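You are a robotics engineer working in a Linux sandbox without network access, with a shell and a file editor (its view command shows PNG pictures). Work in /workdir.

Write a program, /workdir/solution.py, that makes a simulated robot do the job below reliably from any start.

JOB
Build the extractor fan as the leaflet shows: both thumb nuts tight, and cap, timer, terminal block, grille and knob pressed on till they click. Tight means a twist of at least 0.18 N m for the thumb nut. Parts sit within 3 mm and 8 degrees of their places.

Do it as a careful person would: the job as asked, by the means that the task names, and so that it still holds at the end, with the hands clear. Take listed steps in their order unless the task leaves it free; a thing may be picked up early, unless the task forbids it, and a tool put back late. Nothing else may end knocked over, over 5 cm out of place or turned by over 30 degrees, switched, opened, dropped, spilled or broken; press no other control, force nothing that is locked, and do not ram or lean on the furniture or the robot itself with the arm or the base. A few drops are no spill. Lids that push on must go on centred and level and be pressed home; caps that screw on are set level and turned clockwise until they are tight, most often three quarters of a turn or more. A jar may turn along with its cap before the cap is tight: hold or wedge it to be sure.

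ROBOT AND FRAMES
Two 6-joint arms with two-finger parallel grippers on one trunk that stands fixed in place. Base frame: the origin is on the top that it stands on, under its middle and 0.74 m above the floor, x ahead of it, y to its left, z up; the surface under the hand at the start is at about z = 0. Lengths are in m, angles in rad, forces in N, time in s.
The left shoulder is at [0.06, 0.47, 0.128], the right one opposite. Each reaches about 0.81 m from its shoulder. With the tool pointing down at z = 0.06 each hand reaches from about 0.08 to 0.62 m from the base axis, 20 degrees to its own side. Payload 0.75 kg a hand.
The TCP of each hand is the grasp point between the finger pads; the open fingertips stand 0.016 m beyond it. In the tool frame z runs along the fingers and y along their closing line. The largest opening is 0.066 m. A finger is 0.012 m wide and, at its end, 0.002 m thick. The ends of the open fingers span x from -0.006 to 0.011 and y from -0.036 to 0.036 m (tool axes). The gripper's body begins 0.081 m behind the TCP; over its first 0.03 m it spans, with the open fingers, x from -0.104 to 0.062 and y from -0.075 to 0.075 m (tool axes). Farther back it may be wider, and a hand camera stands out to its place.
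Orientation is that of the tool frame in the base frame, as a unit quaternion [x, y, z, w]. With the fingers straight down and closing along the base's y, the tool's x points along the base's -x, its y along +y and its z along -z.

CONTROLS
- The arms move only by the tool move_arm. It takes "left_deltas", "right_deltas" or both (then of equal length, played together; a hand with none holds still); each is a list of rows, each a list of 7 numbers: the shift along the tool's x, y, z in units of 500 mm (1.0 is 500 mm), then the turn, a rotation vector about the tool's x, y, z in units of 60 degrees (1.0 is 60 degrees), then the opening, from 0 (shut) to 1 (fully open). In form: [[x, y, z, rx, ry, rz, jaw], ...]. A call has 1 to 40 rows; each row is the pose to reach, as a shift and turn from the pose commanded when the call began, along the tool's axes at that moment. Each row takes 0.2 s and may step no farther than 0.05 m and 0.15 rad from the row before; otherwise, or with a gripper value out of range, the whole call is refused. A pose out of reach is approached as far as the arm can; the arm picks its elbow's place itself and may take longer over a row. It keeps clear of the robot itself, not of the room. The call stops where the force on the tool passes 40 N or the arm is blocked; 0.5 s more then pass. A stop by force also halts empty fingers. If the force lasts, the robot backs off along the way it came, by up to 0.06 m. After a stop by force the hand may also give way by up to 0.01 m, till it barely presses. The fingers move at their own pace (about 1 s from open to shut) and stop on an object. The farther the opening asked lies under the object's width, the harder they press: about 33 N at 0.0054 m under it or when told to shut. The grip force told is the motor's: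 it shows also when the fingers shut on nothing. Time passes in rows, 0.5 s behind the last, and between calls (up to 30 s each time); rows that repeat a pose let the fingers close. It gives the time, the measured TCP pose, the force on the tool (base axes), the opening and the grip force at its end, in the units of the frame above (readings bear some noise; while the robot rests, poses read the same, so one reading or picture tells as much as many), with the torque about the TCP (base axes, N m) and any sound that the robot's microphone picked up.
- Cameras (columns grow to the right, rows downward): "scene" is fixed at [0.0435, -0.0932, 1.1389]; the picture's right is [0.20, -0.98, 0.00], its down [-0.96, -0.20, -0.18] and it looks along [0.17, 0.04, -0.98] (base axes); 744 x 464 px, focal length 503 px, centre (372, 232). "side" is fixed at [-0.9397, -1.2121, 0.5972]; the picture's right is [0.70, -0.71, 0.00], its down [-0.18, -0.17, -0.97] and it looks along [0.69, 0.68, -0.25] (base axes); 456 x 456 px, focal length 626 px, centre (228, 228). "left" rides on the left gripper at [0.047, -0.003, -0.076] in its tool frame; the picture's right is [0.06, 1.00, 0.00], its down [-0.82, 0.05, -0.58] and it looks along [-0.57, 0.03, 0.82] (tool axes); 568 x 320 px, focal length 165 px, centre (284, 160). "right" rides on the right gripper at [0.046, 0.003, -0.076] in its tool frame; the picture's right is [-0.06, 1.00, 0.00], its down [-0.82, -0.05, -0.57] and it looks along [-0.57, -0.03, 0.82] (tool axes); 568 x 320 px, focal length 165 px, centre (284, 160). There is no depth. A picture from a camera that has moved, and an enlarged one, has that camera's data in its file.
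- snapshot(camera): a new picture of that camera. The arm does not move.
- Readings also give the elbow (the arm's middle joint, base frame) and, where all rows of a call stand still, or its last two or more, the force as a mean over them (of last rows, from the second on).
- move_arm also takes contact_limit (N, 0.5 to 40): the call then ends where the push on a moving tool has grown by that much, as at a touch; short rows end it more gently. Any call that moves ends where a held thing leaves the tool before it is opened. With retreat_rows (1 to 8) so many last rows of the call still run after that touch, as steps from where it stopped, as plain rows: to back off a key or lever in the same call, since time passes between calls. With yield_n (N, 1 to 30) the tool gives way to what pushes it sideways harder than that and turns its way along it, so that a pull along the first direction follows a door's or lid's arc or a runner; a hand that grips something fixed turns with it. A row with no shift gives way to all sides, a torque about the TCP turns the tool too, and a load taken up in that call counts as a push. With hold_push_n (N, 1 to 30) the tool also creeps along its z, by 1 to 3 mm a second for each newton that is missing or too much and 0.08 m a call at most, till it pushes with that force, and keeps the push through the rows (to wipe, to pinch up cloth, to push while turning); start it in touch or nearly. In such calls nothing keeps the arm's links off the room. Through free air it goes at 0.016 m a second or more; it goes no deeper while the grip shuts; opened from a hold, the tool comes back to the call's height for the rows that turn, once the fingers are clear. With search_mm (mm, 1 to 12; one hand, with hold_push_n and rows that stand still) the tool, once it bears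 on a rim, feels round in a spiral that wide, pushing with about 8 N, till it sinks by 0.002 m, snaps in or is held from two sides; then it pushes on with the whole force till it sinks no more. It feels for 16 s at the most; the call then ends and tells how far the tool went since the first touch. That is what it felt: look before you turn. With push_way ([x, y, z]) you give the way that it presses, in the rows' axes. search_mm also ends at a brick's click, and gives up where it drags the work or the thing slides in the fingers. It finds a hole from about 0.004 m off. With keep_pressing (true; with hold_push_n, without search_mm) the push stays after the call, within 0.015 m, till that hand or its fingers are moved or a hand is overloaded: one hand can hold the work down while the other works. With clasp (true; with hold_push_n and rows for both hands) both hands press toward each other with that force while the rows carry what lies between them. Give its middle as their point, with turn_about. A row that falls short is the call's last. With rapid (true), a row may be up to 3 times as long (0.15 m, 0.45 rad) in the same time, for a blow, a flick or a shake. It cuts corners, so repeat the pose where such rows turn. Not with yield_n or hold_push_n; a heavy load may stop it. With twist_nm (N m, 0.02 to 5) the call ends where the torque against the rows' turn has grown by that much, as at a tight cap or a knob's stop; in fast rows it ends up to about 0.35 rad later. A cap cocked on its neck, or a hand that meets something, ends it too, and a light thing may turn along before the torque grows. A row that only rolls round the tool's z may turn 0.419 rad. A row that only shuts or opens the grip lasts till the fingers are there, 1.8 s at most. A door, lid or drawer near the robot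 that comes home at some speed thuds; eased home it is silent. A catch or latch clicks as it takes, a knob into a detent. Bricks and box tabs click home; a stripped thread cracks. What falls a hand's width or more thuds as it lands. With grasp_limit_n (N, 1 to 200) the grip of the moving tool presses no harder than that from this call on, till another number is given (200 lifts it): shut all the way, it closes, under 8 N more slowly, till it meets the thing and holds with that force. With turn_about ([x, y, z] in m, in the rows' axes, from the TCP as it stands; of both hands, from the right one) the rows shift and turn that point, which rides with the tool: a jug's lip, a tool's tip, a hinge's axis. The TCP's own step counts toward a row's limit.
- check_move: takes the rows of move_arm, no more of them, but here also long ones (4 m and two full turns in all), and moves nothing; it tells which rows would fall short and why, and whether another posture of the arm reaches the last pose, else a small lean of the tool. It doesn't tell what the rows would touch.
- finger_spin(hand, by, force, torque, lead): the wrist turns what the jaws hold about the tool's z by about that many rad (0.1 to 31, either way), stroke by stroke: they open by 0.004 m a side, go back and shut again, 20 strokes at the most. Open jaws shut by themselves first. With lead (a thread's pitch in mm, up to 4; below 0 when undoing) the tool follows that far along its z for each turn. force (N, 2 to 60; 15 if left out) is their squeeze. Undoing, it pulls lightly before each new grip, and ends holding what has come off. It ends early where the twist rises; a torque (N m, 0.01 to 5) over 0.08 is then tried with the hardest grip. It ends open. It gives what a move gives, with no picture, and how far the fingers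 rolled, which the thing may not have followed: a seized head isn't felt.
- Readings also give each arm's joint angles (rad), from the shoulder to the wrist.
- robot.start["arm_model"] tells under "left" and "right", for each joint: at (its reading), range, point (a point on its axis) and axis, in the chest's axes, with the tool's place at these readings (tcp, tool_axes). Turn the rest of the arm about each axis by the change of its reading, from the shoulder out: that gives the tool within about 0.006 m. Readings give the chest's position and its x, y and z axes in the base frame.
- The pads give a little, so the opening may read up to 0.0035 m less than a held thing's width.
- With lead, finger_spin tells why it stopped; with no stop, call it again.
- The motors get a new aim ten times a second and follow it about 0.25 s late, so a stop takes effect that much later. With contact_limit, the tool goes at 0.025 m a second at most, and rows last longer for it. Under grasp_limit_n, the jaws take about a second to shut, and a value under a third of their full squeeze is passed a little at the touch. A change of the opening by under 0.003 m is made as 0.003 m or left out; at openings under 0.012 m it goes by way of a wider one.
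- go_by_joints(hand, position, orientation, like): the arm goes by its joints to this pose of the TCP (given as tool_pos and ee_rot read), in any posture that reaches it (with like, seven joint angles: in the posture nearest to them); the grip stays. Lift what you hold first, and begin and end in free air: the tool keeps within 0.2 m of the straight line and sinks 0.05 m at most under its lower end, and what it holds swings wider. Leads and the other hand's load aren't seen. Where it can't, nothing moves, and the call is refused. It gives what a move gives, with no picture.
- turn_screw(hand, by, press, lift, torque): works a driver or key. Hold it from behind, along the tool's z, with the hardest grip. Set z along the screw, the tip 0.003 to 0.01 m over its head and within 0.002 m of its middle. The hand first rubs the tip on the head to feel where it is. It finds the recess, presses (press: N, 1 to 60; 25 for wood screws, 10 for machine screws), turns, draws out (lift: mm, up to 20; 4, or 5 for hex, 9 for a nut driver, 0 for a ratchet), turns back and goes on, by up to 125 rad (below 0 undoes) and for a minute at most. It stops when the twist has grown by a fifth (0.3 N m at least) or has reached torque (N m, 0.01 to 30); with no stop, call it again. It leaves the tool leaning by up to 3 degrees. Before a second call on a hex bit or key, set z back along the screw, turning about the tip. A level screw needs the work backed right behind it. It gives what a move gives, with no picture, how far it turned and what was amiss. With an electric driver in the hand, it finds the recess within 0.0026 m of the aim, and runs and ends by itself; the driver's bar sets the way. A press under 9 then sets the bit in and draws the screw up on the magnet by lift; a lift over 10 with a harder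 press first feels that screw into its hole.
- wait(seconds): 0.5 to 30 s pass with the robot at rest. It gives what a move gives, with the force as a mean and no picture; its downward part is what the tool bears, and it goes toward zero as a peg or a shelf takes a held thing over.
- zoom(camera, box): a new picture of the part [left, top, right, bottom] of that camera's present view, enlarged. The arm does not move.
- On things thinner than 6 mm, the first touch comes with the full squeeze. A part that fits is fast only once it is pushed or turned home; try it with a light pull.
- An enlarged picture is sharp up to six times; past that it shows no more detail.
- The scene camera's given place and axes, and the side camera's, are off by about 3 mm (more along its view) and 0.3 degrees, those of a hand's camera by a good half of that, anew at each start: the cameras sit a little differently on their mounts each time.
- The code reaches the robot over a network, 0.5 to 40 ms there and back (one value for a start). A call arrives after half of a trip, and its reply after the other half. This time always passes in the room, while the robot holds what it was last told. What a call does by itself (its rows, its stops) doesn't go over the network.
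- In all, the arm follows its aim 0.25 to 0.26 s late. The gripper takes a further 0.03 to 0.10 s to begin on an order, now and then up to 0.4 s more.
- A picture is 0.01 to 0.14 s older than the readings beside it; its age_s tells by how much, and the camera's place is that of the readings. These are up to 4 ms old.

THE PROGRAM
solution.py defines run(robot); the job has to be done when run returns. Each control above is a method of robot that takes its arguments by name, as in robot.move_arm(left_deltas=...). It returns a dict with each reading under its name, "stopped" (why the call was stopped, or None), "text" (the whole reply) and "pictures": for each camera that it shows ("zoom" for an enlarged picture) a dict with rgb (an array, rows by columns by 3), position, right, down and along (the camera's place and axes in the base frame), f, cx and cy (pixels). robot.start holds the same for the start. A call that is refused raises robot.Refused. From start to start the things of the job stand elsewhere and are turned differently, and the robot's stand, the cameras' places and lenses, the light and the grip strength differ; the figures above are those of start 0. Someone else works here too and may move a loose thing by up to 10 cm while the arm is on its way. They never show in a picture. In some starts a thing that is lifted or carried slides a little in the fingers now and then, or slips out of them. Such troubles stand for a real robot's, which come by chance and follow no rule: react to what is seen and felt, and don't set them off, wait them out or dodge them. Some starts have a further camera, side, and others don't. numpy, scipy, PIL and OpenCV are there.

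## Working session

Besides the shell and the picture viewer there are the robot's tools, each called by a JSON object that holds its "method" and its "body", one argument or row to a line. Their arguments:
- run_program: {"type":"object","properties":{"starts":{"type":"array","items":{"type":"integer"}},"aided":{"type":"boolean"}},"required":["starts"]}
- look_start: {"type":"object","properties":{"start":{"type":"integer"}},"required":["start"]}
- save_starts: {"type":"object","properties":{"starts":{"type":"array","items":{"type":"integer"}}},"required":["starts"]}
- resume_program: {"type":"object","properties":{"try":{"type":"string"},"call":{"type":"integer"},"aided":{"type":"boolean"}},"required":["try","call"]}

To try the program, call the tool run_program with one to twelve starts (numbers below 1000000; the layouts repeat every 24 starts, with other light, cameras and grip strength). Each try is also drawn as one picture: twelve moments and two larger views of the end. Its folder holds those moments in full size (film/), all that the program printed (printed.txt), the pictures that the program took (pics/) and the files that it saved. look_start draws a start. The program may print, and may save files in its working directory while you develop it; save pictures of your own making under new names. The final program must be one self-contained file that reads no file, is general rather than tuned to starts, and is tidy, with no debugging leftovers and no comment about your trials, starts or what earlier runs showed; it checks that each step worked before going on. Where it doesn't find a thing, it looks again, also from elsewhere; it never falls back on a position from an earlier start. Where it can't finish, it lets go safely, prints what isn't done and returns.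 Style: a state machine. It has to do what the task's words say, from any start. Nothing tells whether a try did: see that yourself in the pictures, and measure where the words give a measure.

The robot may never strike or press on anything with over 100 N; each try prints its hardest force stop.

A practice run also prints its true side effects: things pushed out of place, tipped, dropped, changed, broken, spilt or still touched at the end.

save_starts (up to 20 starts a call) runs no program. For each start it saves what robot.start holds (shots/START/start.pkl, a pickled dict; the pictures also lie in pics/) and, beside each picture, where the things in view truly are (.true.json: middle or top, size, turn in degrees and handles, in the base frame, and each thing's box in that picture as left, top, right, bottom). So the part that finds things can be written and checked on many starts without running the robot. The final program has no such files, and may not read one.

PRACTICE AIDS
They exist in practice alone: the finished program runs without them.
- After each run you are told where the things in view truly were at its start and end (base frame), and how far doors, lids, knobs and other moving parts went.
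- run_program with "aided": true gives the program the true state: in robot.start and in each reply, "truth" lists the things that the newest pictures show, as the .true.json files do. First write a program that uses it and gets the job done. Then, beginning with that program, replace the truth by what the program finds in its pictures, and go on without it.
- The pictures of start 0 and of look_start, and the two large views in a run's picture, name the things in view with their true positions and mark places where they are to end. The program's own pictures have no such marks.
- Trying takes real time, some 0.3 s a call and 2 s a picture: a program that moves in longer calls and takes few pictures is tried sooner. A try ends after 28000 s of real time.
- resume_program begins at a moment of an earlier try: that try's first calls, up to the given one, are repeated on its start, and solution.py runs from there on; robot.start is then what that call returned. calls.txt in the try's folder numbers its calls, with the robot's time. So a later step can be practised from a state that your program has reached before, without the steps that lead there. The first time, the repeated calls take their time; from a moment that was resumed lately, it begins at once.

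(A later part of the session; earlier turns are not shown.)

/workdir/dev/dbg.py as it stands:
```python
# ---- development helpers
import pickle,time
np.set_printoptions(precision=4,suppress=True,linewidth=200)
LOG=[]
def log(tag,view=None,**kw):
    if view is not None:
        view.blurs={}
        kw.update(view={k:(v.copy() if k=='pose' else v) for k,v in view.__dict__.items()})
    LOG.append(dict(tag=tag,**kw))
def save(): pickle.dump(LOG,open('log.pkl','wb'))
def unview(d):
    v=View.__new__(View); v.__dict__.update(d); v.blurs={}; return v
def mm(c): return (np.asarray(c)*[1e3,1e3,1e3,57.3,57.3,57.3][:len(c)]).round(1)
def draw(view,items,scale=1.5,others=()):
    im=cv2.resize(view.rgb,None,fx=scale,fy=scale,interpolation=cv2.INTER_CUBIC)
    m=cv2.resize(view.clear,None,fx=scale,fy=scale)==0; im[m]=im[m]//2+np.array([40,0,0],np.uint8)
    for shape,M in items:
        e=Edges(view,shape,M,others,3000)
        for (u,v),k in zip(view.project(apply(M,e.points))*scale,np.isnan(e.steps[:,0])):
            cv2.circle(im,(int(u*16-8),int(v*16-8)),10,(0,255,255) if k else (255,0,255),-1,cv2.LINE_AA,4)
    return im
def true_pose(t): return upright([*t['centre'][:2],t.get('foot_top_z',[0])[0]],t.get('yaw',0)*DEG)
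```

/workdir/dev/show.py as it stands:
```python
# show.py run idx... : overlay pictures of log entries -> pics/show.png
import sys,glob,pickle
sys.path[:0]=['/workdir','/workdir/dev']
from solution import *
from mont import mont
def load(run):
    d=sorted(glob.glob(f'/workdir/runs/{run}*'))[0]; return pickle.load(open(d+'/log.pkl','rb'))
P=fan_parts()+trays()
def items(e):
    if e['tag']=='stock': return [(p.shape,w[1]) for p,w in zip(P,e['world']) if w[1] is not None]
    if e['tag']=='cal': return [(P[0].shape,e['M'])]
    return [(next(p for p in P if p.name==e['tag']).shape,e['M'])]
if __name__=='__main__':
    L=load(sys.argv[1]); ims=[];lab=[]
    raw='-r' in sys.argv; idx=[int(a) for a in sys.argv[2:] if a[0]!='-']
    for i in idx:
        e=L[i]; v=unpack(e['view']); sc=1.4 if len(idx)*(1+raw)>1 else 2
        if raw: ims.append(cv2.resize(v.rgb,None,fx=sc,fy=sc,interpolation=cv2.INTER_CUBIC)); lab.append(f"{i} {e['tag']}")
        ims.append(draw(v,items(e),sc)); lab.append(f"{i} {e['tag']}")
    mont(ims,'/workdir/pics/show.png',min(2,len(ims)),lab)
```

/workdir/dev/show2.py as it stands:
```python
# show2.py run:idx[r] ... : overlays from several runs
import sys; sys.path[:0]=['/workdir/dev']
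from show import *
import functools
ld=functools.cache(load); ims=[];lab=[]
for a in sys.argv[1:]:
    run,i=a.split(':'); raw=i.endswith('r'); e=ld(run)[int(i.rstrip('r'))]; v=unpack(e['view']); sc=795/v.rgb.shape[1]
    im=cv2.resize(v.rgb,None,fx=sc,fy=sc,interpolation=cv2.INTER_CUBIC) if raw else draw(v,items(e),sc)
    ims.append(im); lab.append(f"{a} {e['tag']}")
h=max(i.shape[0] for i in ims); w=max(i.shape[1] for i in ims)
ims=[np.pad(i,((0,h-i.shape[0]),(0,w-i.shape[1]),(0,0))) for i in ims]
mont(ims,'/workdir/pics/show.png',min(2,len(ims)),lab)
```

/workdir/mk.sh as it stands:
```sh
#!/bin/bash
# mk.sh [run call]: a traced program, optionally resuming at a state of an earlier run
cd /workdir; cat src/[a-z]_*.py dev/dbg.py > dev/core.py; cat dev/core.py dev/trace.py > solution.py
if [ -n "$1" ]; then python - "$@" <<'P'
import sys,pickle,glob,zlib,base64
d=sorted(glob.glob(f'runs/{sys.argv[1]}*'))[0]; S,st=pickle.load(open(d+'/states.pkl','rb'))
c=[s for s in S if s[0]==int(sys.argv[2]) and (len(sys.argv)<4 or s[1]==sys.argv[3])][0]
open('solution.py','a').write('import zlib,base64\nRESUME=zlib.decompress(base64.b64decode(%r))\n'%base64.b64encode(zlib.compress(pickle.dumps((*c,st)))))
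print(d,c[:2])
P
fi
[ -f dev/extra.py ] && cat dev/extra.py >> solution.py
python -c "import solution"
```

```bash
cd /workdir; ls runs | tail -3; grep -v settle runs/033_start1/trace.txt | cut -c1-170 | head -70
```

```text
032_start4
032_start7
033_start1
[336] recover capacitor t=502
[336] survey capacitor t=502
    stock 0 []
[339] inspect capacitor t=508
    rec 1 capacitor 1 [('0.82', 'c1.00', [0.0, 1.0, 0.0]), ('0.56', 'c0.98', [-0.0, -0.0, 1.0])] [ 0.9 -2.  -4.1]
[342] plan capacitor t=514
[342] pick capacitor t=514
    see 2 capacitor 0.68 [-0.2  0.1  1.4 -0.  -0.   0.7]
    grip 0.0205 30.6
    load 3 capacitor 0.69 (0.69) [ 1.6  0.1 -1.3  0.  -0.1  0.8]
[350] relay capacitor t=529
    load 4 capacitor 0.65 (0.65) [-0.6  0.2  0.1  0.  -0.   0.6]
    load 5 capacitor 0.51 (0.56) [ 0.2 -0.4  0.7  0.  -0.  -0.3]
    push 3.0 1.5 [ 0.6 -0.5 -2.4  0.1 -0.1  0. ]  [-1.1, -0.8, 13.1]
[363] inspect capacitor t=546
    rec 6 capacitor 1 [('0.82', 'c0.89', [-0.0, 1.0, -0.0]), ('0.44', 'c0.90', [-0.0, 0.0, 1.0])] [ 1.3 -2.1 -1.1]
[365] plan capacitor t=549
[365] pick capacitor t=549
    see 7 capacitor 0.72 [-0.1  0.2  1.4  0.   0.  -0.1]
    grip 0.0205 31.6
    load 8 capacitor 0.56 (0.57) [-0.  -0.2  0.2  0.4  0.  -0.6]
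[374] relay capacitor t=568
    load 9 capacitor 0.85 (0.85) [-1.3  0.3 -0.  -0.   0.2  0. ]
    load 10 capacitor 0.76 (0.78) [ 0.1  0.   0.5 -0.  -0.1  0. ]
    push 2.0 1.5 [ 0.3  0.4 -1.5 -0.  -0.   0. ]  [-4.0, 7.1, 6.8]
[386] inspect capacitor t=588
    rec 11 capacitor 1 [('0.93', 'c0.94', [0.0, 0.0, 1.0]), ('0.31', 'c0.84', [-0.0, 1.0, -0.0])] [-0.4  0.   0.2]
[391] plan capacitor t=603
[391] pick capacitor t=603
    see 12 capacitor 0.87 [ 0.1 -0.2 -1.1 -0.1 -0.1 -0.1]
    grip 0.0206 30.7
    load 13 capacitor 0.68 (0.87) [-0.8  0.1  0.5 -0.   0.1 -0. ]
[402] mount capacitor t=625
    load 14 capacitor 0.81 (0.97) [-0.   0.1 -0.4 -0.1  0.3  0.1]
    see 15 back plate 0.79 [ 0.2  0.1  0.4 -0.  -0.   0. ]
    see 16 back plate 0.75 [ 0.3 -0.  -0.2 -0.  -0.   0. ]
    load 17 capacitor 0.81 (0.94) [ 0.1 -0.1  0.6 -0.  -0.1  0. ]
    push 6.2 2 [-0.1  0.1 -7.2 -0.3 -0.2 -0. ] [-0.2 -0.2  5.7] [0.5, -2.9, 2.7]
    push 5.7 2 [ 0.1  0.2 -7.8  0.  -0.   0.1] [-0.   0.  -2.2] [1.8, -3.6, 5.9]
[415] check capacitor t=642
    see 18 back plate 0.77 [-0.1 -0.1  0.1 -0.  -0.  -0. ]
    see 19 capacitor 0.91 [ 0.2  0.1  1.5 -0.5 -0.8 -0.1]
capacitor: in place
[417] survey timer t=642
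    stock 20 []
[420] inspect timer t=648
    rec 21 timer 1 [('0.92', 'c0.81', [-0.0, 0.0, 1.0]), ('0.80', 'c0.81', [0.0, 1.0, -0.0]), ('0.62', 'c0.79', [-1.0, -0.0, 0.0])] [-1.4  0.8  0.7]
    rec 22 timer 2 [('0.93', 'c0.95', [-0.0, -0.0, 1.0]), ('0.63', 'c0.95', [-0.0, 1.0, 0.0]), ('0.54', 'c0.94', [-1.0, -0.0, -0.0])] [-1.3  0.8  0.5]
[424] find_top timer t=657
    see 23 timer 0.93 [ 0.2  0.1 -0.2  0.  -0.  -0. ]
[425] plan timer t=657
[425] pick timer t=657
    see 24 timer 0.89 [-0.4 -0.   0.7 -0.   0.1 -0.2]
    grip 0.0249 31.0
    load 25 timer 0.93 (0.93) [-0.6  1.   0.8 -0.1 -0.1  0.2]
[433] mount timer t=668
    load 26 timer 0.91 (0.91) [-0.1 -0.  -0.4  0.   0.2 -0.2]
    see 27 back plate 0.75 [-0.   0.1  0.4 -0.   0.   0. ]
    see 28 back plate 0.75 [ 0.2 -0.  -0.5 -0.  -0.1  0. ]
    load 29 timer 0.56 (0.84) [ 0.   0.3  0.  -0.1  0.1 -0. ]
    push 6.1 2 [-0.  -0.2 -5.4 -0.1 -0.2  0.1] [0.1 0.  6. ] [-1.6, 2.3, 5.9]
    push 6.0 2 [ 0.2  0.1 -2.9 -0.2 -0.   0.1] [0.2 0.  3. ] [-0.5, 1.0, 14.6]
    ! 447 ['heard: snap']
    push 0.0 4 [-0.1 -0.1 -3.6  0.  -0.   0. ] [ 0.2 -0.1 -0.6] [-0.9, 2.1, 11.2]
[450] check timer t=690
    see 30 back plate 0.73 [-0.3  0.3 -0.  -0.  -0.  -0.2]
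    see 31 timer 0.86 [-1.2  0.9  1.2  1.5  2.2  0.2]
timer: in place
[452] survey hood t=690
    stock 32 []
```

```bash
cd /workdir; ./mk.sh
```

```text
(no output)
```

{"method": "run_program", "body": {
  "starts": [36,42,25,26,30,33,34,40,41,43],
  "aided": true
}}

```text
start 36: the program ran to its end; ended at 1588 s after 952 calls; force stops 0; side effects: none; picture: runs/034_start36/film.png
truly, at the start (base frame, m): fan back plate middle [0.402, 0.086, 0.04], turned -88.0 degrees; fan motor middle [0.416, 0.322, 0.03], turned 89.0 degrees; impeller middle [0.403, 0.428, 0.014], turned -89.0 degrees; capacitor middle [0.282, 0.351, 0.023], turned -87.0 degrees; fan hood middle [0.4, -0.175, 0.047], turned -90.0 degrees; filter pad middle [0.258, -0.24, 0.013], turned -90.0 degrees; spinner cap middle [0.365, 0.33, 0.011], turned -90.0 degrees; timer module middle [0.318, 0.259, 0.017], turned -64.0 degrees; terminal block middle [0.196, 0.357, 0.008], turned 77.0 degrees; thumb nut middle [0.167, -0.093, 0.008], turned -117.0 degrees; thumb nut middle [0.162, -0.206, 0.008], turned 20.0 degrees; round grille middle [0.279, 0.421, 0.022], turned -90.0 degrees; timer knob middle [0.188, 0.491, 0.007], turned 106.0 degrees; purple face cloth middle [0.347, -0.433, 0.018], its own corners [[0.353, -0.424, 0.003], [0.462, -0.379, 0.003], [0.301, -0.505, 0.003], [0.203, -0.389, 0.004]], 34% lying open; bathroom cleaner spray middle [0.437, -0.722, 0.25], turned -8.0 degrees; sanitiser spray middle [0.308, -0.731, 0.25], turned -5.0 degrees
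truly, at the end (base frame, m): fan back plate middle [0.279, 0.098, 0.04], turned -179.0 degrees; fan motor middle [0.303, 0.099, 0.031], turned 53.0 degrees; impeller middle [0.302, 0.099, 0.039], turned -135.0 degrees; capacitor middle [0.213, 0.099, 0.024], turned -126.0 degrees; fan hood middle [0.278, 0.098, 0.047], turned -179.0 degrees; filter pad middle [0.302, 0.098, 0.075], turned -39.0 degrees; spinner cap middle [0.303, 0.099, 0.055], turned -117.0 degrees; timer module middle [0.213, 0.054, 0.021], turned -179.0 degrees; terminal block middle [0.212, 0.13, 0.019], turned -179.0 degrees; thumb nut middle [0.362, 0.038, 0.074], turned -176.0 degrees; thumb nut middle [0.196, 0.159, 0.074], turned -76.0 degrees; round grille middle [0.302, 0.099, 0.085], turned -133.0 degrees; timer knob middle [0.227, 0.061, 0.089], turned 22.0 degrees; purple face cloth middle [0.347, -0.433, 0.018], its own corners [[0.353, -0.424, 0.003], [0.462, -0.379, 0.003], [0.301, -0.505, 0.003], [0.203, -0.389, 0.004]], 34% lying open; green parts tray middle [0.345, 0.355, 0.006], turned -90.0 degrees; bathroom cleaner spray middle [0.437, -0.722, 0.25], turned -8.0 degrees
 left: []

start 42: the program ran to its end; ended at 1473 s after 882 calls; force stops 0; side effects: none; picture: runs/034_start42/film.png
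truly, at the start (base frame, m): fan back plate middle [0.288, 0.105, 0.04], turned -90.0 degrees; fan motor middle [0.42, 0.28, 0.03], turned -90.0 degrees; impeller middle [0.388, 0.417, 0.014], turned -84.0 degrees; capacitor middle [0.249, 0.325, 0.023], turned 75.0 degrees; fan hood middle [0.392, -0.178, 0.047], turned -89.0 degrees; filter pad middle [0.251, -0.245, 0.013], turned -89.0 degrees; spinner cap middle [0.365, 0.33, 0.011], turned -90.0 degrees; timer module middle [0.329, 0.279, 0.017], turned -62.0 degrees; terminal block middle [0.198, 0.291, 0.008], turned -82.0 degrees; thumb nut middle [0.275, -0.094, 0.012], turned 125.0 degrees; thumb nut middle [0.154, -0.174, 0.008], turned -4.0 degrees; round grille middle [0.279, 0.421, 0.022], turned -90.0 degrees; timer knob middle [0.329, 0.335, 0.011], turned -170.0 degrees; purple face cloth middle [0.347, -0.433, 0.018], its own corners [[0.353, -0.424, 0.003], [0.462, -0.379, 0.003], [0.301, -0.505, 0.003], [0.203, -0.389, 0.004]], 34% lying open; bathroom cleaner spray middle [0.437, -0.722, 0.25], turned -8.0 degrees; green parts tray middle [0.345, 0.355, 0.006], turned -90.0 degrees
truly, at the end (base frame, m): fan back plate middle [0.276, 0.109, 0.04], turned -179.0 degrees; fan motor middle [0.3, 0.11, 0.031], turned -112.0 degrees; impeller middle [0.3, 0.11, 0.039], turned -124.0 degrees; capacitor middle [0.21, 0.109, 0.024], turned 55.0 degrees; fan hood middle [0.276, 0.108, 0.047], turned -179.0 degrees; filter pad middle [0.3, 0.108, 0.075], turned -51.0 degrees; timer module middle [0.212, 0.064, 0.021], turned 1.0 degrees; terminal block middle [0.21, 0.14, 0.019], turned -179.0 degrees; thumb nut middle [0.36, 0.049, 0.074], turned 61.0 degrees; thumb nut middle [0.193, 0.169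, 0.074], turned -132.0 degrees; round grille middle [0.3, 0.109, 0.085], turned -132.0 degrees; timer knob middle [0.225, 0.071, 0.089], turned 144.0 degrees; purple face cloth middle [0.347, -0.433, 0.018], its own corners [[0.353, -0.424, 0.003], [0.462, -0.379, 0.003], [0.301, -0.505, 0.003], [0.203, -0.389, 0.004]], 34% lying open; green parts tray middle [0.345, 0.355, 0.006], turned -90.0 degrees; bathroom cleaner spray middle [0.437, -0.722, 0.25], turned -8.0 degrees; blue parts tray middle [0.342, -0.179, 0.006], turned -89.0 degrees
 left: []

start 25: the program ran to its end; ended at 1469 s after 871 calls; force stops 0; side effects: none; picture: runs/034_start25/film.png
truly, at the start (base frame, m): fan back plate middle [0.397, 0.138, 0.04], turned -167.0 degrees; fan motor middle [0.437, 0.349, 0.03], turned -90.0 degrees; impeller middle [0.419, 0.482, 0.014], turned -90.0 degrees; capacitor middle [0.186, 0.36, 0.019], turned -42.0 degrees; fan hood middle [0.407, -0.124, 0.047], turned -90.0 degrees; filter pad middle [0.264, -0.189, 0.013], turned -90.0 degrees; spinner cap middle [0.44, 0.4, 0.011], turned -9.0 degrees; timer module middle [0.357, 0.338, 0.02], turned -90.0 degrees; terminal block middle [0.202, 0.306, 0.008], turned -116.0 degrees; thumb nut middle [0.173, -0.148, 0.008], turned 17.0 degrees; thumb nut middle [0.232, -0.126, 0.012], turned 148.0 degrees; round grille middle [0.279, 0.498, 0.022], turned -42.0 degrees; timer knob middle [0.33, 0.416, 0.011], turned -14.0 degrees; bathroom cleaner spray middle [0.437, -0.672, 0.25], turned -8.0 degrees; purple face cloth middle [0.347, -0.383, 0.018], its own corners [[0.353, -0.374, 0.003], [0.462, -0.329, 0.003], [0.301, -0.455, 0.003], [0.203, -0.339, 0.004]], 34% lying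 open; sanitiser spray middle [0.308, -0.681, 0.25], turned -5.0 degrees
truly, at the end (base frame, m): fan back plate middle [0.276, 0.119, 0.04], turned -178.0 degrees; fan motor middle [0.3, 0.12, 0.031], turned -120.0 degrees; impeller middle [0.299, 0.12, 0.039], turned 168.0 degrees; capacitor middle [0.21, 0.118, 0.024], turned -54.0 degrees; fan hood middle [0.275, 0.118, 0.047], turned -178.0 degrees; filter pad middle [0.3, 0.119, 0.075], turned -27.0 degrees; spinner cap middle [0.3, 0.12, 0.055], turned -41.0 degrees; timer module middle [0.212, 0.073, 0.021], turned -177.0 degrees; terminal block middle [0.209, 0.149, 0.019], turned -178.0 degrees; thumb nut middle [0.192, 0.177, 0.074], turned -92.0 degrees; thumb nut middle [0.36, 0.06, 0.074], turned 157.0 degrees; round grille middle [0.299, 0.119, 0.085], turned -113.0 degrees; timer knob middle [0.225, 0.08, 0.089], turned -68.0 degrees; purple face cloth middle [0.347, -0.383, 0.018], its own corners [[0.353, -0.374, 0.003], [0.462, -0.329, 0.003], [0.301, -0.455, 0.003], [0.203, -0.339, 0.004]], 34% lying open; bathroom cleaner spray middle [0.437, -0.672, 0.25], turned -8.0 degrees; green parts tray middle [0.362, 0.423, 0.006], turned -90.0 degrees
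impeller: the impeller is not where it was
 left: []

start 26: the program ran to its end; ended at 1493 s after 902 calls; force stops 0; side effects: none; picture: runs/034_start26/film.png
truly, at the start (base frame, m): fan back plate middle [0.325, 0.096, 0.04], turned -74.0 degrees; fan motor middle [0.42, 0.28, 0.03], turned -90.0 degrees; impeller middle [0.403, 0.413, 0.014], turned -90.0 degrees; capacitor middle [0.166, 0.307, 0.019], turned -161.0 degrees; fan hood middle [0.4, -0.175, 0.047], turned -90.0 degrees; filter pad middle [0.083, -0.176, 0.009], turned 136.0 degrees; spinner cap middle [0.29, 0.291, 0.011], turned -83.0 degrees; timer module middle [0.34, 0.27, 0.02], turned -90.0 degrees; terminal block middle [0.237, 0.332, 0.012], turned 170.0 degrees; thumb nut middle [0.157, -0.136, 0.008], turned -90.0 degrees; thumb nut middle [0.24, -0.167, 0.012], turned 8.0 degrees; round grille middle [0.28, 0.434, 0.022], turned -52.0 degrees; timer knob middle [0.198, 0.407, 0.007], turned 34.0 degrees; purple face cloth middle [0.347, -0.433, 0.018], its own corners [[0.353, -0.424, 0.003], [0.462, -0.379, 0.003], [0.301, -0.505, 0.003], [0.203, -0.389, 0.004]], 34% lying open; bathroom cleaner spray middle [0.437, -0.722, 0.25], turned -8.0 degrees; sanitiser spray middle [0.308, -0.731, 0.25], turned -5.0 degrees
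truly, at the end (base frame, m): fan back plate middle [0.264, 0.096, 0.04], turned 180.0 degrees; fan motor middle [0.288, 0.096, 0.031], turned -113.0 degrees; impeller middle [0.288, 0.096, 0.039], turned -136.0 degrees; capacitor middle [0.198, 0.099, 0.024], turned -174.0 degrees; fan hood middle [0.264, 0.095, 0.047], turned 180.0 degrees; filter pad middle [0.289, 0.096, 0.075], turned 174.0 degrees; spinner cap middle [0.288, 0.096, 0.055], turned -108.0 degrees; timer module middle [0.198, 0.053, 0.021], turned 180.0 degrees; terminal block middle [0.198, 0.129, 0.019], turned 180.0 degrees; thumb nut middle [0.182, 0.158, 0.074], turned 165.0 degrees; thumb nut middle [0.346, 0.034, 0.074], turned -27.0 degrees; round grille middle [0.288, 0.095, 0.085], turned -98.0 degrees; timer knob middle [0.212, 0.06, 0.089], turned -37.0 degrees; purple face cloth middle [0.347, -0.433, 0.018], its own corners [[0.353, -0.424, 0.003], [0.462, -0.379, 0.003], [0.301, -0.505, 0.003], [0.203, -0.389, 0.004]], 34% lying open; green parts tray middle [0.345, 0.355, 0.006], turned -90.0 degrees; sanitiser spray middle [0.308, -0.731, 0.25], turned -5.0 degrees
 left: []

start 30: the program ran to its end; ended at 1484 s after 900 calls; force stops 0; side effects: none; picture: runs/034_start30/film.png
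truly, at the start (base frame, m): fan back plate middle [0.357, 0.142, 0.04], turned 19.0 degrees; fan motor middle [0.42, 0.33, 0.03], turned -90.0 degrees; impeller middle [0.418, 0.48, 0.014], turned -125.0 degrees; capacitor middle [0.265, 0.32, 0.023], turned -90.0 degrees; fan hood middle [0.408, -0.116, 0.047], turned -87.0 degrees; filter pad middle [0.27, -0.19, 0.013], turned -87.0 degrees; spinner cap middle [0.364, 0.353, 0.011], turned 0.0 degrees; timer module middle [0.313, 0.334, 0.017], turned -18.0 degrees; terminal block middle [0.169, 0.376, 0.008], turned 24.0 degrees; thumb nut middle [0.187, -0.153, 0.008], turned -41.0 degrees; thumb nut middle [0.165, -0.038, 0.008], turned -161.0 degrees; round grille middle [0.279, 0.471, 0.022], turned -90.0 degrees; timer knob middle [0.315, 0.385, 0.011], turned -90.0 degrees; bathroom cleaner spray middle [0.437, -0.672, 0.25], turned -8.0 degrees; purple face cloth middle [0.347, -0.383, 0.018], its own corners [[0.353, -0.374, 0.003], [0.462, -0.329, 0.003], [0.301, -0.455, 0.003], [0.203, -0.339, 0.004]], 34% lying open; sanitiser spray middle [0.308, -0.681, 0.25], turned -5.0 degrees
truly, at the end (base frame, m): fan back plate middle [0.266, 0.113, 0.04], turned 179.0 degrees; fan motor middle [0.289, 0.113, 0.031], turned -112.0 degrees; impeller middle [0.289, 0.112, 0.039], turned 175.0 degrees; capacitor middle [0.199, 0.116, 0.024], turned -129.0 degrees; fan hood middle [0.265, 0.112, 0.047], turned 179.0 degrees; filter pad middle [0.289, 0.112, 0.075], turned -33.0 degrees; spinner cap middle [0.289, 0.113, 0.055], turned -41.0 degrees; timer module middle [0.199, 0.071, 0.021], turned 180.0 degrees; thumb nut middle [0.347, 0.05, 0.074], turned -99.0 degrees; thumb nut middle [0.184,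 0.176, 0.074], turned 12.0 degrees; round grille middle [0.289, 0.112, 0.085], turned -150.0 degrees; timer knob middle [0.212, 0.077, 0.089], turned -147.0 degrees; purple face cloth middle [0.347, -0.383, 0.018], its own corners [[0.353, -0.374, 0.003], [0.462, -0.329, 0.003], [0.301, -0.455, 0.003], [0.203, -0.339, 0.004]], 34% lying open; sanitiser spray middle [0.308, -0.681, 0.25], turned -5.0 degrees; bathroom cleaner spray middle [0.437, -0.672, 0.25], turned -8.0 degrees; green parts tray middle [0.345, 0.405, 0.006], turned -90.0 degrees
truly, parts that move: brown carton back bottom flap turns from 90 (shut) to 0 (open) degrees: 0 at the start, 0 to 0 on the way, 0 at the end
 left: []

start 33: the program ran to its end; ended at 1492 s after 884 calls; force stops 0; side effects: none; picture: runs/034_start33/film.png
truly, at the start (base frame, m): fan back plate middle [0.383, 0.076, 0.04], turned 10.0 degrees; fan motor middle [0.42, 0.28, 0.03], turned -90.0 degrees; impeller middle [0.403, 0.413, 0.014], turned -90.0 degrees; capacitor middle [0.174, 0.319, 0.019], turned 111.0 degrees; fan hood middle [0.401, -0.186, 0.047], turned -95.0 degrees; filter pad middle [0.254, -0.238, 0.013], turned -95.0 degrees; spinner cap middle [0.435, 0.332, 0.011], turned 126.0 degrees; timer module middle [0.325, 0.322, 0.017], turned -62.0 degrees; terminal block middle [0.279, 0.329, 0.012], turned 56.0 degrees; thumb nut middle [0.269, -0.089, 0.012], turned -95.0 degrees; thumb nut middle [0.191, -0.164, 0.008], turned 121.0 degrees; round grille middle [0.279, 0.421, 0.022], turned -90.0 degrees; timer knob middle [0.195, 0.402, 0.007], turned -105.0 degrees; purple face cloth middle [0.347, -0.433, 0.018], its own corners [[0.353, -0.424, 0.003],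 [0.462, -0.379, 0.003], [0.301, -0.505, 0.003], [0.203, -0.389, 0.004]], 34% lying open; bathroom cleaner spray middle [0.437, -0.722, 0.25], turned -8.0 degrees; green parts tray middle [0.345, 0.355, 0.006], turned -90.0 degrees
truly, at the end (base frame, m): fan back plate middle [0.27, 0.092, 0.04], turned 179.0 degrees; fan motor middle [0.293, 0.092, 0.031], turned -112.0 degrees; impeller middle [0.293, 0.092, 0.039], turned -135.0 degrees; capacitor middle [0.203, 0.095, 0.024], turned 93.0 degrees; fan hood middle [0.269, 0.091, 0.047], turned 179.0 degrees; filter pad middle [0.293, 0.091, 0.075], turned -44.0 degrees; spinner cap middle [0.293, 0.092, 0.055], turned 86.0 degrees; timer module middle [0.203, 0.05, 0.021], turned 180.0 degrees; terminal block middle [0.204, 0.126, 0.019], turned 179.0 degrees; thumb nut middle [0.188, 0.155, 0.074], turned 161.0 degrees; thumb nut middle [0.351, 0.029, 0.074], turned 92.0 degrees; round grille middle [0.293, 0.091, 0.085], turned -135.0 degrees; timer knob middle [0.216, 0.056, 0.089], turned -153.0 degrees; purple face cloth middle [0.347, -0.433, 0.018], its own corners [[0.353, -0.424, 0.003], [0.462, -0.379, 0.003], [0.301, -0.505, 0.003], [0.203, -0.389, 0.004]], 34% lying open; green parts tray middle [0.345, 0.355, 0.006], turned -90.0 degrees; sanitiser spray middle [0.308, -0.731, 0.25], turned -5.0 degrees
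 left: []

start 34: the program ran to its end; ended at 1452 s after 871 calls; force stops 0; side effects: none; picture: runs/034_start34/film.png
truly, at the start (base frame, m): fan back plate middle [0.269, 0.092, 0.04], turned -101.0 degrees; fan motor middle [0.421, 0.284, 0.03], turned -95.0 degrees; impeller middle [0.421, 0.434, 0.014], turned 77.0 degrees; capacitor middle [0.172, 0.326, 0.019], turned -65.0 degrees; fan hood middle [0.4, -0.175, 0.047], turned -90.0 degrees; filter pad middle [0.258, -0.24, 0.013], turned -90.0 degrees; spinner cap middle [0.371, 0.339, 0.011], turned -95.0 degrees; timer module middle [0.341, 0.281, 0.02], turned -95.0 degrees; terminal block middle [0.177, 0.367, 0.008], turned 1.0 degrees; thumb nut middle [0.162, -0.066, 0.008], turned -1.0 degrees; thumb nut middle [0.178, -0.213, 0.008], turned 178.0 degrees; round grille middle [0.294, 0.437, 0.022], turned -95.0 degrees; timer knob middle [0.322, 0.348, 0.011], turned -95.0 degrees; purple face cloth middle [0.347, -0.433, 0.018], its own corners [[0.353, -0.424, 0.003], [0.462, -0.379, 0.003], [0.301, -0.505, 0.003], [0.203, -0.389, 0.004]], 34% lying open; bathroom cleaner spray middle [0.437, -0.722, 0.25], turned -8.0 degrees; green parts tray middle [0.353, 0.365, 0.006], turned -95.0 degrees
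truly, at the end (base frame, m): fan back plate middle [0.279, 0.097, 0.04], turned 178.0 degrees; fan motor middle [0.303, 0.097, 0.031], turned -119.0 degrees; impeller middle [0.303, 0.097, 0.039], turned 16.0 degrees; capacitor middle [0.213, 0.101, 0.024], turned -79.0 degrees; fan hood middle [0.279, 0.096, 0.047], turned 178.0 degrees; filter pad middle [0.303, 0.095, 0.075], turned -54.0 degrees; spinner cap middle [0.303, 0.097, 0.055], turned -125.0 degrees; timer module middle [0.212, 0.056, 0.021], turned 178.0 degrees; terminal block middle [0.214, 0.132, 0.019], turned 178.0 degrees; thumb nut middle [0.199, 0.161, 0.074], turned -109.0 degrees; thumb nut middle [0.36, 0.033, 0.074], turned 115.0 degrees; round grille middle [0.303, 0.096, 0.085], turned -144.0 degrees; timer knob middle [0.226, 0.062, 0.089], turned -140.0 degrees; purple face cloth middle [0.347, -0.433, 0.018], its own corners [[0.353, -0.424, 0.003], [0.462, -0.379, 0.003], [0.301, -0.505, 0.003], [0.203, -0.389, 0.004]], 34% lying open; green parts tray middle [0.354, 0.365, 0.006], turned -95.0 degrees; bathroom cleaner spray middle [0.437, -0.722, 0.25], turned -8.0 degrees
 left: []

start 40: the program ran to its end; ended at 1483 s after 905 calls; force stops 0; side effects: none; picture: runs/034_start40/film.png
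truly, at the start (base frame, m): fan back plate middle [0.383, 0.075, 0.04], turned 170.0 degrees; fan motor middle [0.42, 0.28, 0.03], turned -90.0 degrees; impeller middle [0.403, 0.413, 0.014], turned -90.0 degrees; capacitor middle [0.181, 0.283, 0.019], turned 151.0 degrees; fan hood middle [0.4, -0.175, 0.047], turned -90.0 degrees; filter pad middle [0.258, -0.24, 0.013], turned -90.0 degrees; spinner cap middle [0.375, 0.337, 0.011], turned 167.0 degrees; timer module middle [0.331, 0.259, 0.017], turned -60.0 degrees; terminal block middle [0.243, 0.329, 0.012], turned -86.0 degrees; thumb nut middle [0.165, -0.148, 0.008], turned 122.0 degrees; thumb nut middle [0.156, -0.209, 0.008], turned -17.0 degrees; round grille middle [0.279, 0.421, 0.022], turned -90.0 degrees; timer knob middle [0.199, 0.382, 0.007], turned 129.0 degrees; purple face cloth middle [0.347, -0.433, 0.018], its own corners [[0.353, -0.424, 0.003], [0.462, -0.379, 0.003], [0.301, -0.505, 0.003], [0.203, -0.389, 0.004]], 34% lying open; bathroom cleaner spray middle [0.437, -0.722, 0.25], turned -8.0 degrees; sanitiser spray middle [0.308, -0.731, 0.25], turned -5.0 degrees
truly, at the end (base frame, m): fan back plate middle [0.273, 0.103, 0.04], turned 178.0 degrees; fan motor middle [0.297, 0.103, 0.031], turned -115.0 degrees; impeller middle [0.297, 0.103, 0.039], turned -142.0 degrees; capacitor middle [0.207, 0.107, 0.024], turned 149.0 degrees; fan hood middle [0.273, 0.102, 0.047], turned 178.0 degrees; filter pad middle [0.297, 0.102, 0.075], turned -39.0 degrees; spinner cap middle [0.297, 0.103, 0.055], turned 124.0 degrees; timer module middle [0.206, 0.062, 0.021], turned 178.0 degrees; terminal block middle [0.208, 0.138, 0.019], turned 178.0 degrees; thumb nut middle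 [0.353, 0.038, 0.074], turned 42.0 degrees; thumb nut middle [0.193, 0.168, 0.074], turned -108.0 degrees; round grille middle [0.297, 0.102, 0.085], turned -122.0 degrees; timer knob middle [0.22, 0.068, 0.089], turned 86.0 degrees; purple face cloth middle [0.347, -0.433, 0.018], its own corners [[0.353, -0.424, 0.003], [0.462, -0.379, 0.003], [0.301, -0.505, 0.003], [0.203, -0.389, 0.004]], 34% lying open; green parts tray middle [0.345, 0.355, 0.006], turned -90.0 degrees; bathroom cleaner spray middle [0.437, -0.722, 0.25], turned -8.0 degrees
 left: []

start 41: the program ran to its end; ended at 1815 s after 1112 calls; force stops 0; side effects: none; picture: runs/034_start41/film.png
truly, at the start (base frame, m): fan back plate middle [0.34, 0.087, 0.04], turned -95.0 degrees; fan motor middle [0.42, 0.28, 0.03], turned -90.0 degrees; impeller middle [0.403, 0.413, 0.014], turned -90.0 degrees; capacitor middle [0.259, 0.258, 0.023], turned -60.0 degrees; fan hood middle [0.41, -0.166, 0.047], turned -86.0 degrees; filter pad middle [0.273, -0.241, 0.013], turned -86.0 degrees; spinner cap middle [0.394, 0.336, 0.011], turned 175.0 degrees; timer module middle [0.324, 0.263, 0.017], turned -79.0 degrees; terminal block middle [0.195, 0.336, 0.008], turned -97.0 degrees; thumb nut middle [0.277, -0.124, 0.012], turned -163.0 degrees; thumb nut middle [0.176, -0.126, 0.008], turned -84.0 degrees; round grille middle [0.286, 0.412, 0.022], turned 88.0 degrees; timer knob middle [0.315, 0.335, 0.011], turned -90.0 degrees; purple face cloth middle [0.347, -0.433, 0.018], its own corners [[0.353, -0.424, 0.003], [0.462, -0.379, 0.003], [0.301, -0.505, 0.003], [0.203, -0.389, 0.004]], 34% lying open; bathroom cleaner spray middle [0.437, -0.722, 0.25], turned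 -8.0 degrees; green parts tray middle [0.345, 0.355, 0.006], turned -90.0 degrees
truly, at the end (base frame, m): fan back plate middle [0.277, 0.099, 0.04], turned -179.0 degrees; fan motor middle [0.301, 0.099, 0.031], turned 172.0 degrees; impeller middle [0.301, 0.1, 0.039], turned -129.0 degrees; capacitor middle [0.211, 0.1, 0.024], turned -84.0 degrees; fan hood middle [0.277, 0.098, 0.047], turned -179.0 degrees; filter pad middle [0.301, 0.098, 0.075], turned -34.0 degrees; timer module middle [0.212, 0.055, 0.021], turned -179.0 degrees; terminal block middle [0.211, 0.131, 0.019], turned -180.0 degrees; thumb nut middle [0.36, 0.038, 0.074], turned -135.0 degrees; thumb nut middle [0.195, 0.16, 0.074], turned 164.0 degrees; round grille middle [0.301, 0.099, 0.085], turned 47.0 degrees; timer knob middle [0.226, 0.062, 0.089], turned -138.0 degrees; purple face cloth middle [0.347, -0.433, 0.018], its own corners [[0.353, -0.424, 0.003], [0.462, -0.379, 0.003], [0.301, -0.505, 0.003], [0.203, -0.389, 0.004]], 34% lying open; green parts tray middle [0.345, 0.355, 0.006], turned -90.0 degrees; bathroom cleaner spray middle [0.437, -0.722, 0.25], turned -8.0 degrees; sanitiser spray middle [0.308, -0.731, 0.25], turned -5.0 degrees
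truly, parts that move: brown carton back bottom flap turns from 90 (shut) to 0 (open) degrees: 0 at the start, 0 to 0 on the way, 0 at the end
motor: the back plate is not where it was
motor: the back plate is not where it was
cap: the cap is not where it was
 left: []

start 43: the program ran to its end; ended at 1764 s after 1068 calls; force stops 0; side effects: none; picture: runs/034_start43/film.png
truly, at the start (base frame, m): fan back plate middle [0.359, 0.073, 0.04], turned -9.0 degrees; fan motor middle [0.42, 0.28, 0.03], turned -90.0 degrees; impeller middle [0.403, 0.413, 0.014], turned -90.0 degrees; capacitor middle [0.258, 0.325, 0.023], turned 132.0 degrees; fan hood middle [0.4, -0.175, 0.047], turned -90.0 degrees; filter pad middle [0.258, -0.24, 0.013], turned -90.0 degrees; spinner cap middle [0.454, 0.329, 0.011], turned -133.0 degrees; timer module middle [0.354, 0.262, 0.017], turned -47.0 degrees; terminal block middle [0.179, 0.32, 0.008], turned 3.0 degrees; thumb nut middle [0.171, -0.071, 0.008], turned -25.0 degrees; thumb nut middle [0.186, -0.147, 0.008], turned 126.0 degrees; round grille middle [0.279, 0.421, 0.022], turned -90.0 degrees; timer knob middle [0.326, 0.345, 0.011], turned 13.0 degrees; purple face cloth middle [0.347, -0.433, 0.018], its own corners [[0.353, -0.424, 0.003], [0.462, -0.379, 0.003], [0.301, -0.505, 0.003], [0.203, -0.389, 0.004]], 34% lying open; bathroom cleaner spray middle [0.437, -0.722, 0.25], turned -8.0 degrees; sanitiser spray middle [0.308, -0.731, 0.25], turned -5.0 degrees
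truly, at the end (base frame, m): fan back plate middle [0.287, 0.105, 0.04], turned 174.0 degrees; fan motor middle [0.311, 0.103, 0.031], turned 127.0 degrees; impeller middle [0.311, 0.103, 0.039], turned -126.0 degrees; capacitor middle [0.222, 0.115, 0.024], turned 107.0 degrees; fan hood middle [0.287, 0.105, 0.047], turned 174.0 degrees; filter pad middle [0.31, 0.102, 0.075], turned -50.0 degrees; spinner cap middle [0.311, 0.103, 0.055], turned 165.0 degrees; timer module middle [0.217, 0.07, 0.021], turned 174.0 degrees; thumb nut middle [0.213, 0.176, 0.074], turned 165.0 degrees; thumb nut middle [0.362, 0.035, 0.074], turned 124.0 degrees; round grille middle [0.31, 0.102, 0.085], turned -129.0 degrees; timer knob middle [0.231, 0.075, 0.089], turned -19.0 degrees; purple face cloth middle [0.347, -0.433, 0.018], its own corners [[0.353, -0.424, 0.003], [0.462, -0.379, 0.003], [0.301, -0.505, 0.003], [0.203, -0.389, 0.004]], 34% lying open; green parts tray middle [0.345, 0.355, 0.006], turned -90.0 degrees; bathroom cleaner spray middle [0.437, -0.722, 0.25], turned -8.0 degrees; sanitiser spray middle [0.308, -0.731, 0.25], turned -5.0 degrees
motor: it sits badly in the fingers
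motor: it has slid in the fingers
 left: []
```

```bash
cd /workdir; ls runs/034_start41; for s in 25 41 43; do echo == $s; grep -n -B12 -A8 -E '^(motor|impeller|cap): (the|it)' runs/034_start$s/trace.txt | grep -v settle | cut -c1-170; done; for d in runs/034*; do echo $d $(grep -c snap $d/trace.txt); done
```

```text
calls.txt
film
film.png
log.pkl
moves.pkl
pics
printed.txt
solution.py
states.pkl
trace.txt
== 25
40-    push 1.3 2 [-0.5  1.3 -2.6  0.1  0.1  0. ] [-0.7  0.9 -1.3] [1.7, -1.7, 2.3]
41-[88] check motor t=162
42-    see 31 back plate 0.69 [-1.7  1.8  0.4  0.  -0.   0.4]
43-    see 32 motor 0.70 [-0.2  0.1  2.1  0.7  0.3  0.3]
44-motor: in place
45-[90] survey impeller t=162
46-    stock 33 []
47-[92] inspect impeller t=167
48-    rec 34 impeller 1 [('0.87', 'c0.96', [-0.0, -0.0, 1.0])] [0.2 1.6 0.8]
49-[94] plan impeller t=169
50-[94] pick impeller t=169
51-    see 35 impeller 0.15 0.23 [0. 0. 0. 0. 0. 0.]
52:impeller: the impeller is not where it was
53-[96] recover impeller t=171
54-[96] survey impeller t=171
55-    stock 36 [('impeller', [394.0, 457.0])]
56-[98] inspect impeller t=174
57-    rec 37 impeller 1 [('0.83', 'c0.92', [0.0, -0.0, 1.0])] [-0.6  1.1  0.8]
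58-[100] plan impeller t=177
59-[100] pick impeller t=177
60-    see 38 impeller 0.82 [ 0.4  0.   0.1  0.  -0.  -0. ]
== 41
41-[90] check motor t=168
42-    see 31 back plate 0.70 [-0.5  0.9  0.4 -0.   0.   0.1]
43-    see 32 motor 0.63 [ 0.3 -0.8 -3.5  0.2  0.1 -0. ]
44-[92] plan motor t=168
45-[92] pick motor t=168
46-    see 33 motor 0.60 [ 0.3 -0.2 -0.3 -0.  -0.   0. ]
48-    grip 0.0493 33.4
49-    load 34 motor 0.63 (0.65) [ 0.5 -0.2 -3.2  0.1  0.1 -0. ]
50-[101] mount motor t=178
51-    load 35 motor 0.55 (0.67) [-0.   0.2  0.2  0.1 -0.1 -0. ]
52-    see 36 back plate 0.10 0.13 [0. 0. 0. 0. 0. 0.]
53:motor: the back plate is not where it was
54-[104] recover motor t=181
55-    load 37 motor 0.68 (0.67) [ 0.1 -0.2 -0.1  0.  -0.1 -0. ]
57-    push 2.7 1.5 [ 0.2 -0.3 -0.2 -0.3 -0.1 -0.2] [ 1.7 -1.4 -2.2] [1.9, -1.5, 6.8]
58-[115] survey motor t=195
59-    stock 38 []
60-[117] inspect motor t=200
61-    rec 39 motor 1 [('0.67', 'c0.88', [-0.0, 0.0, 1.0]), ('0.41', 'c0.83', [0.0, 1.0, -0.0])] [ 0.7 -1.7  0.7]
--
76-[140] check motor t=234
77-    see 46 back plate 0.72 [-0.5  1.3  0.4  0.  -0.   0.3]
78-    see 47 motor 0.66 [ 0.9 -0.9 -2.1 -0.3  0.6  0.1]
79-[142] plan motor t=234
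80-[142] pick motor t=234
81-    see 48 motor 0.65 [-0.4 -0.7 -0.7 -0.  -0.   0.1]
83-    grip 0.0493 33.1
84-    load 49 motor 0.61 (0.71) [ 0.9 -0.9 -2.5  0.  -0.1 -0.1]
85-[151] mount motor t=245
86-    load 50 motor 0.68 (0.68) [ 1.8 -0.3 -1.4  0.1  0.  -0. ]
87-    see 51 back plate 0.09 0.09 [0. 0. 0. 0. 0. 0.]
88:motor: the back plate is not where it was
89-[155] recover motor t=251
90-    load 52 motor 0.67 (0.68) [ 0.3 -0.3 -0.8 -0.1 -0.1 -0.1]
92-    push 4.1 1.5 [ 0.1 -0.2 -0.2 -0.4 -0.2  0.2] [-1.1 -1.1 -0.4] [-2.0, 3.9, 16.4]
93-[167] survey motor t=270
94-    stock 53 []
95-[170] inspect motor t=276
96-    rec 54 motor 1 [('0.73', 'c0.60', [-0.0, -0.0, 1.0]), ('0.24', 'c0.51', [-0.0, 1.0, 0.0])] [ 0.5 -0.1  6.2]
--
118-    push 20.7 2 [  0.    0.1 -21.1  -0.    0.   -0. ] [-0.5  0.6 -0.4] [-0.2, -0.6, 4.3]
119-[201] check impeller t=319
120-    see 65 back plate 0.78 [-0.3  0.3 -0.3 -0.   0.   0. ]
121-    see 66 impeller 0.71 [ 0.2 -0.4  0.7  0.1 -0.9 -0.1]
122-impeller: in place
123-[203] survey cap t=319
124-    stock 67 []
125-[205] inspect cap t=325
126-    rec 68 cap 1 [('0.91', 'c0.94', [0.0, -0.0, 1.0])] [-1.6  0.8  1.3]
127-[207] plan cap t=328
128-[207] pick cap t=328
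129-    see 69 cap 0.02 0.02 [0. 0. 0. 0. 0. 0.]
130:cap: the cap is not where it was
131-[209] recover cap t=331
132-[209] survey cap t=331
133-    stock 70 [('cap', [411.0, 431.0])]
134-[211] inspect cap t=334
135-    rec 71 cap 1 [('0.95', 'c0.97', [0.0, 0.0, 1.0]), ('0.42', 'c0.98', [0.0, 1.0, -0.0])] [-1.9  1.   1.1]
136-[213] plan cap t=338
137-[213] pick cap t=338
138-    see 72 cap 0.93 [ 0.1  0.1 -0.8  0.  -0.1  0. ]
== 43
22-    cal [0.6 0.6 0.5 0.4 0.5 0.5 0.6 0.5] [ 0.  0. -0. -0. -0.  0.]
23-[66] survey motor t=140
24-    stock 23 []
25-[68] inspect motor t=145
26-    rec 24 motor 1 [('0.81', 'c0.94', [0.0, -0.0, 1.0])] [ 0.4 -0.7 -4.1]
27-[70] plan motor t=149
28-[70] pick motor t=149
29-    see 25 motor 0.64 [ 0.7 -0.4  0.  -0.   0.  -0. ]
31-    grip 0.0409 32.5
32-    load 26 motor 0.61 (0.72) [ 2.2 -1.2 -4.8 -0.2 -0.2 -0. ]
33-[78] mount motor t=158
34:motor: it sits badly in the fingers
35-[78] recover motor t=158
36-    load 27 motor 0.65 (0.72) [ 0.2  0.  -0.1 -0.1 -0.1  0. ]
38-    push 5.0 1.5 [ 0.5 -0.3 -0.4 -0.2 -0.3  0.3] [117.1 183.   -1.5] [-3.0, 1.8, 19.8]
39-[89] survey motor t=174
40-    stock 28 []
41-[91] inspect motor t=177
42-    rec 29 motor 1 [('0.78', 'c0.86', [0.0, 0.0, 1.0]), ('0.29', 'c0.80', [-0.0, 1.0, 0.0])] [0.3 0.7 0.7]
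--
73-    push 1.4 2 [-0.1 -0.  -0.7 -0.1  0.  -0.1] [-0.3 -0.   0.7] [-2.2, 2.1, 4.6]
74-[143] check motor t=242
75-    see 44 back plate 0.74 [ 0.2  0.2  0.1 -0.   0.  -0.1]
76-    see 45 motor 0.65 [ 2.1 -0.4 -5.1  0.   0.  -0. ]
77-[145] plan motor t=242
78-[145] pick motor t=242
79-    see 46 motor 0.64 [ 0.1  0.2 -0.2  0.   0.  -0. ]
81-    grip 0.0494 32.5
82-    load 47 motor 0.77 (0.78) [ 4.1 -0.3 -6.3  0.2 -0.2  0. ]
83-[153] mount motor t=252
84-    load 48 motor 0.70 (0.77) [ 1.3  0.8 -0.5 -0.  -0.1  0. ]
85:motor: it has slid in the fingers
86-[155] recover motor t=254
87-    load 49 motor 0.71 (0.79) [ 0.4 -0.9 -0.3  0.1 -0.2 -0. ]
89-    push 6.9 1.5 [ 1.1 -0.3 -2.9 -0.6 -0.4  0.2] [ 2.5  0.2 -0.7] [-4.4, 6.9, 23.9]
90-[166] survey motor t=270
91-    stock 50 []
92-[169] inspect motor t=275
93-    rec 51 motor 1 [('0.76', 'c0.62', [-0.0, 0.0, 1.0]), ('0.28', 'c0.62', [0.0, 1.0, -0.0])] [2.5 0.  3.7]
runs/034_start25 5
runs/034_start26 5
runs/034_start30 5
runs/034_start33 5
runs/034_start34 5
runs/034_start36 5
runs/034_start40 5
runs/034_start41 5
runs/034_start42 5
runs/034_start43 5
```

```bash
cd /workdir; python dev/show2.py 034_start41:32 034_start43:45 034_start43:26 034_start43:26r 034_start43:25 034_start43:45r; sed -n 23,100p runs/034_start43/trace.txt | cut -c1-150
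```

```text
[66] survey motor t=140
    stock 23 []
[68] inspect motor t=145
    rec 24 motor 1 [('0.81', 'c0.94', [0.0, -0.0, 1.0])] [ 0.4 -0.7 -4.1]
[70] plan motor t=149
[70] pick motor t=149
    see 25 motor 0.64 [ 0.7 -0.4  0.  -0.   0.  -0. ]
    settle 0.6 0.6 [ 0.5 -0.3  0.6 -0.2 -0.3  0.2]
    grip 0.0409 32.5
    load 26 motor 0.61 (0.72) [ 2.2 -1.2 -4.8 -0.2 -0.2 -0. ]
[78] mount motor t=158
motor: it sits badly in the fingers
[78] recover motor t=158
    load 27 motor 0.65 (0.72) [ 0.2  0.  -0.1 -0.1 -0.1  0. ]
    settle 0.2 0.3 [ 0.2  0.2  3.   0.  -0.  -0. ]
    push 5.0 1.5 [ 0.5 -0.3 -0.4 -0.2 -0.3  0.3] [117.1 183.   -1.5] [-3.0, 1.8, 19.8]
[89] survey motor t=174
    stock 28 []
[91] inspect motor t=177
    rec 29 motor 1 [('0.78', 'c0.86', [0.0, 0.0, 1.0]), ('0.29', 'c0.80', [-0.0, 1.0, 0.0])] [0.3 0.7 0.7]
[93] plan motor t=182
[93] pick motor t=182
    see 30 motor 0.74 [ 0.3 -1.   4.2  0.  -0.   0. ]
    settle 1.4 1.5 0.5 [ 0.4 -0.3  0.3 -0.2 -0.4 -0.3]
    grip 0.041 32.9
    load 31 motor 0.72 (0.72) [-0.5 -1.1 -0.2 -0.1 -0.1  0. ]
[103] mount motor t=197
    load 32 motor 0.63 (0.72) [-0.5  0.   0.8  0.  -0.1 -0. ]
    see 33 back plate 0.78 [ 0.1 -0.4 -0.1  0.  -0.  -0. ]
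    see 34 back plate 0.77 [-0.5  0.1  0.  -0.   0.   0. ]
    load 35 motor 0.63 (0.70) [ 0.6 -0.2 -1.1 -0.1 -0.  -0. ]
    settle 1.0 0.7 2.0 1.8 0.6 [ 0.3  0.5 -0.9  0.1  0.1 -0.1]
    push 5.1 2 [-0.3 -0.5 -4.1 -0.2  0.3 -0.1] [-0.2 -0.   4.7] [0.6, -0.9, 2.1]
    push 4.7 2 [ 0.1 -0.1 -3.8  0.  -0.   0. ] [-0.1 -0.1  0.9] [-2.7, 3.7, 8.4]
[119] check motor t=217
    see 36 back plate 0.73 [ 0.3 -0.  -0.1  0.   0.   0. ]
    see 37 motor 0.65 [ 1.7 -0.8 -5.6 -0.1 -0.5  0. ]
[121] plan motor t=217
[121] pick motor t=217
    see 38 motor 0.61 [-0.1 -0.4  0.1 -0.   0.   0. ]
    settle 0.3 0.2 [-0.2  0.   0.7  0.2  0.1  0.3]
    grip 0.0492 32.2
    load 39 motor 0.61 (0.69) [ 0.9  0.1 -2.9 -0.3 -0.3 -0. ]
[129] mount motor t=226
    load 40 motor 0.63 (0.68) [-0.6 -0.1  0.4 -0.  -0.1 -0. ]
    see 41 back plate 0.77 [ 1.9  2.3  0.2  0.  -0.  -5.3]
    see 42 back plate 0.78 [-0.6 -0.4 -0.2 -0.   0.   0.1]
    load 43 motor 0.67 (0.68) [ 0.4 -0.3 -0.  -0.2 -0.3  0.1]
    settle 1.3 0.9 0.4 [-0.3 -0.4  0.  -0.1 -0.1 -0.1]
    push 6.0 2 [ 0.   0.4 -8.2  0.  -0.   0.2] [-0.2  0.   1.4] [0.2, -2.8, 2.9]
    push 1.4 2 [-0.1 -0.  -0.7 -0.1  0.  -0.1] [-0.3 -0.   0.7] [-2.2, 2.1, 4.6]
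[143] check motor t=242
    see 44 back plate 0.74 [ 0.2  0.2  0.1 -0.   0.  -0.1]
    see 45 motor 0.65 [ 2.1 -0.4 -5.1  0.   0.  -0. ]
[145] plan motor t=242
[145] pick motor t=242
    see 46 motor 0.64 [ 0.1  0.2 -0.2  0.   0.  -0. ]
    settle 0.8 0.7 [-0.7 -0.  -0.1  0.   0.2  0.1]
    grip 0.0494 32.5
    load 47 motor 0.77 (0.78) [ 4.1 -0.3 -6.3  0.2 -0.2  0. ]
[153] mount motor t=252
    load 48 motor 0.70 (0.77) [ 1.3  0.8 -0.5 -0.  -0.1  0. ]
motor: it has slid in the fingers
[155] recover motor t=254
    load 49 motor 0.71 (0.79) [ 0.4 -0.9 -0.3  0.1 -0.2 -0. ]
    settle 1.3 1.1 [-0.6  1.   4.9  0.2  0.1 -0. ]
    push 6.9 1.5 [ 1.1 -0.3 -2.9 -0.6 -0.4  0.2] [ 2.5  0.2 -0.7] [-4.4, 6.9, 23.9]
[166] survey motor t=270
    stock 50 []
[169] inspect motor t=275
    rec 51 motor 1 [('0.76', 'c0.62', [-0.0, 0.0, 1.0]), ('0.28', 'c0.62', [0.0, 1.0, -0.0])] [2.5 0.  3.7]
[172] plan motor t=282
[172] pick motor t=282
    see 52 motor 0.75 [ 0.1 -0.5  1.1  0.   0.   0.1]
    settle 0.8 0.3 [ 0.3 -0.1  0.   0.1  0.   0.1]
    grip 0.041 32.7
    load 53 motor 0.69 (0.69) [-0.1 -0.1 -0.4 -0.  -0.1  0. ]
[180] mount motor t=296
```

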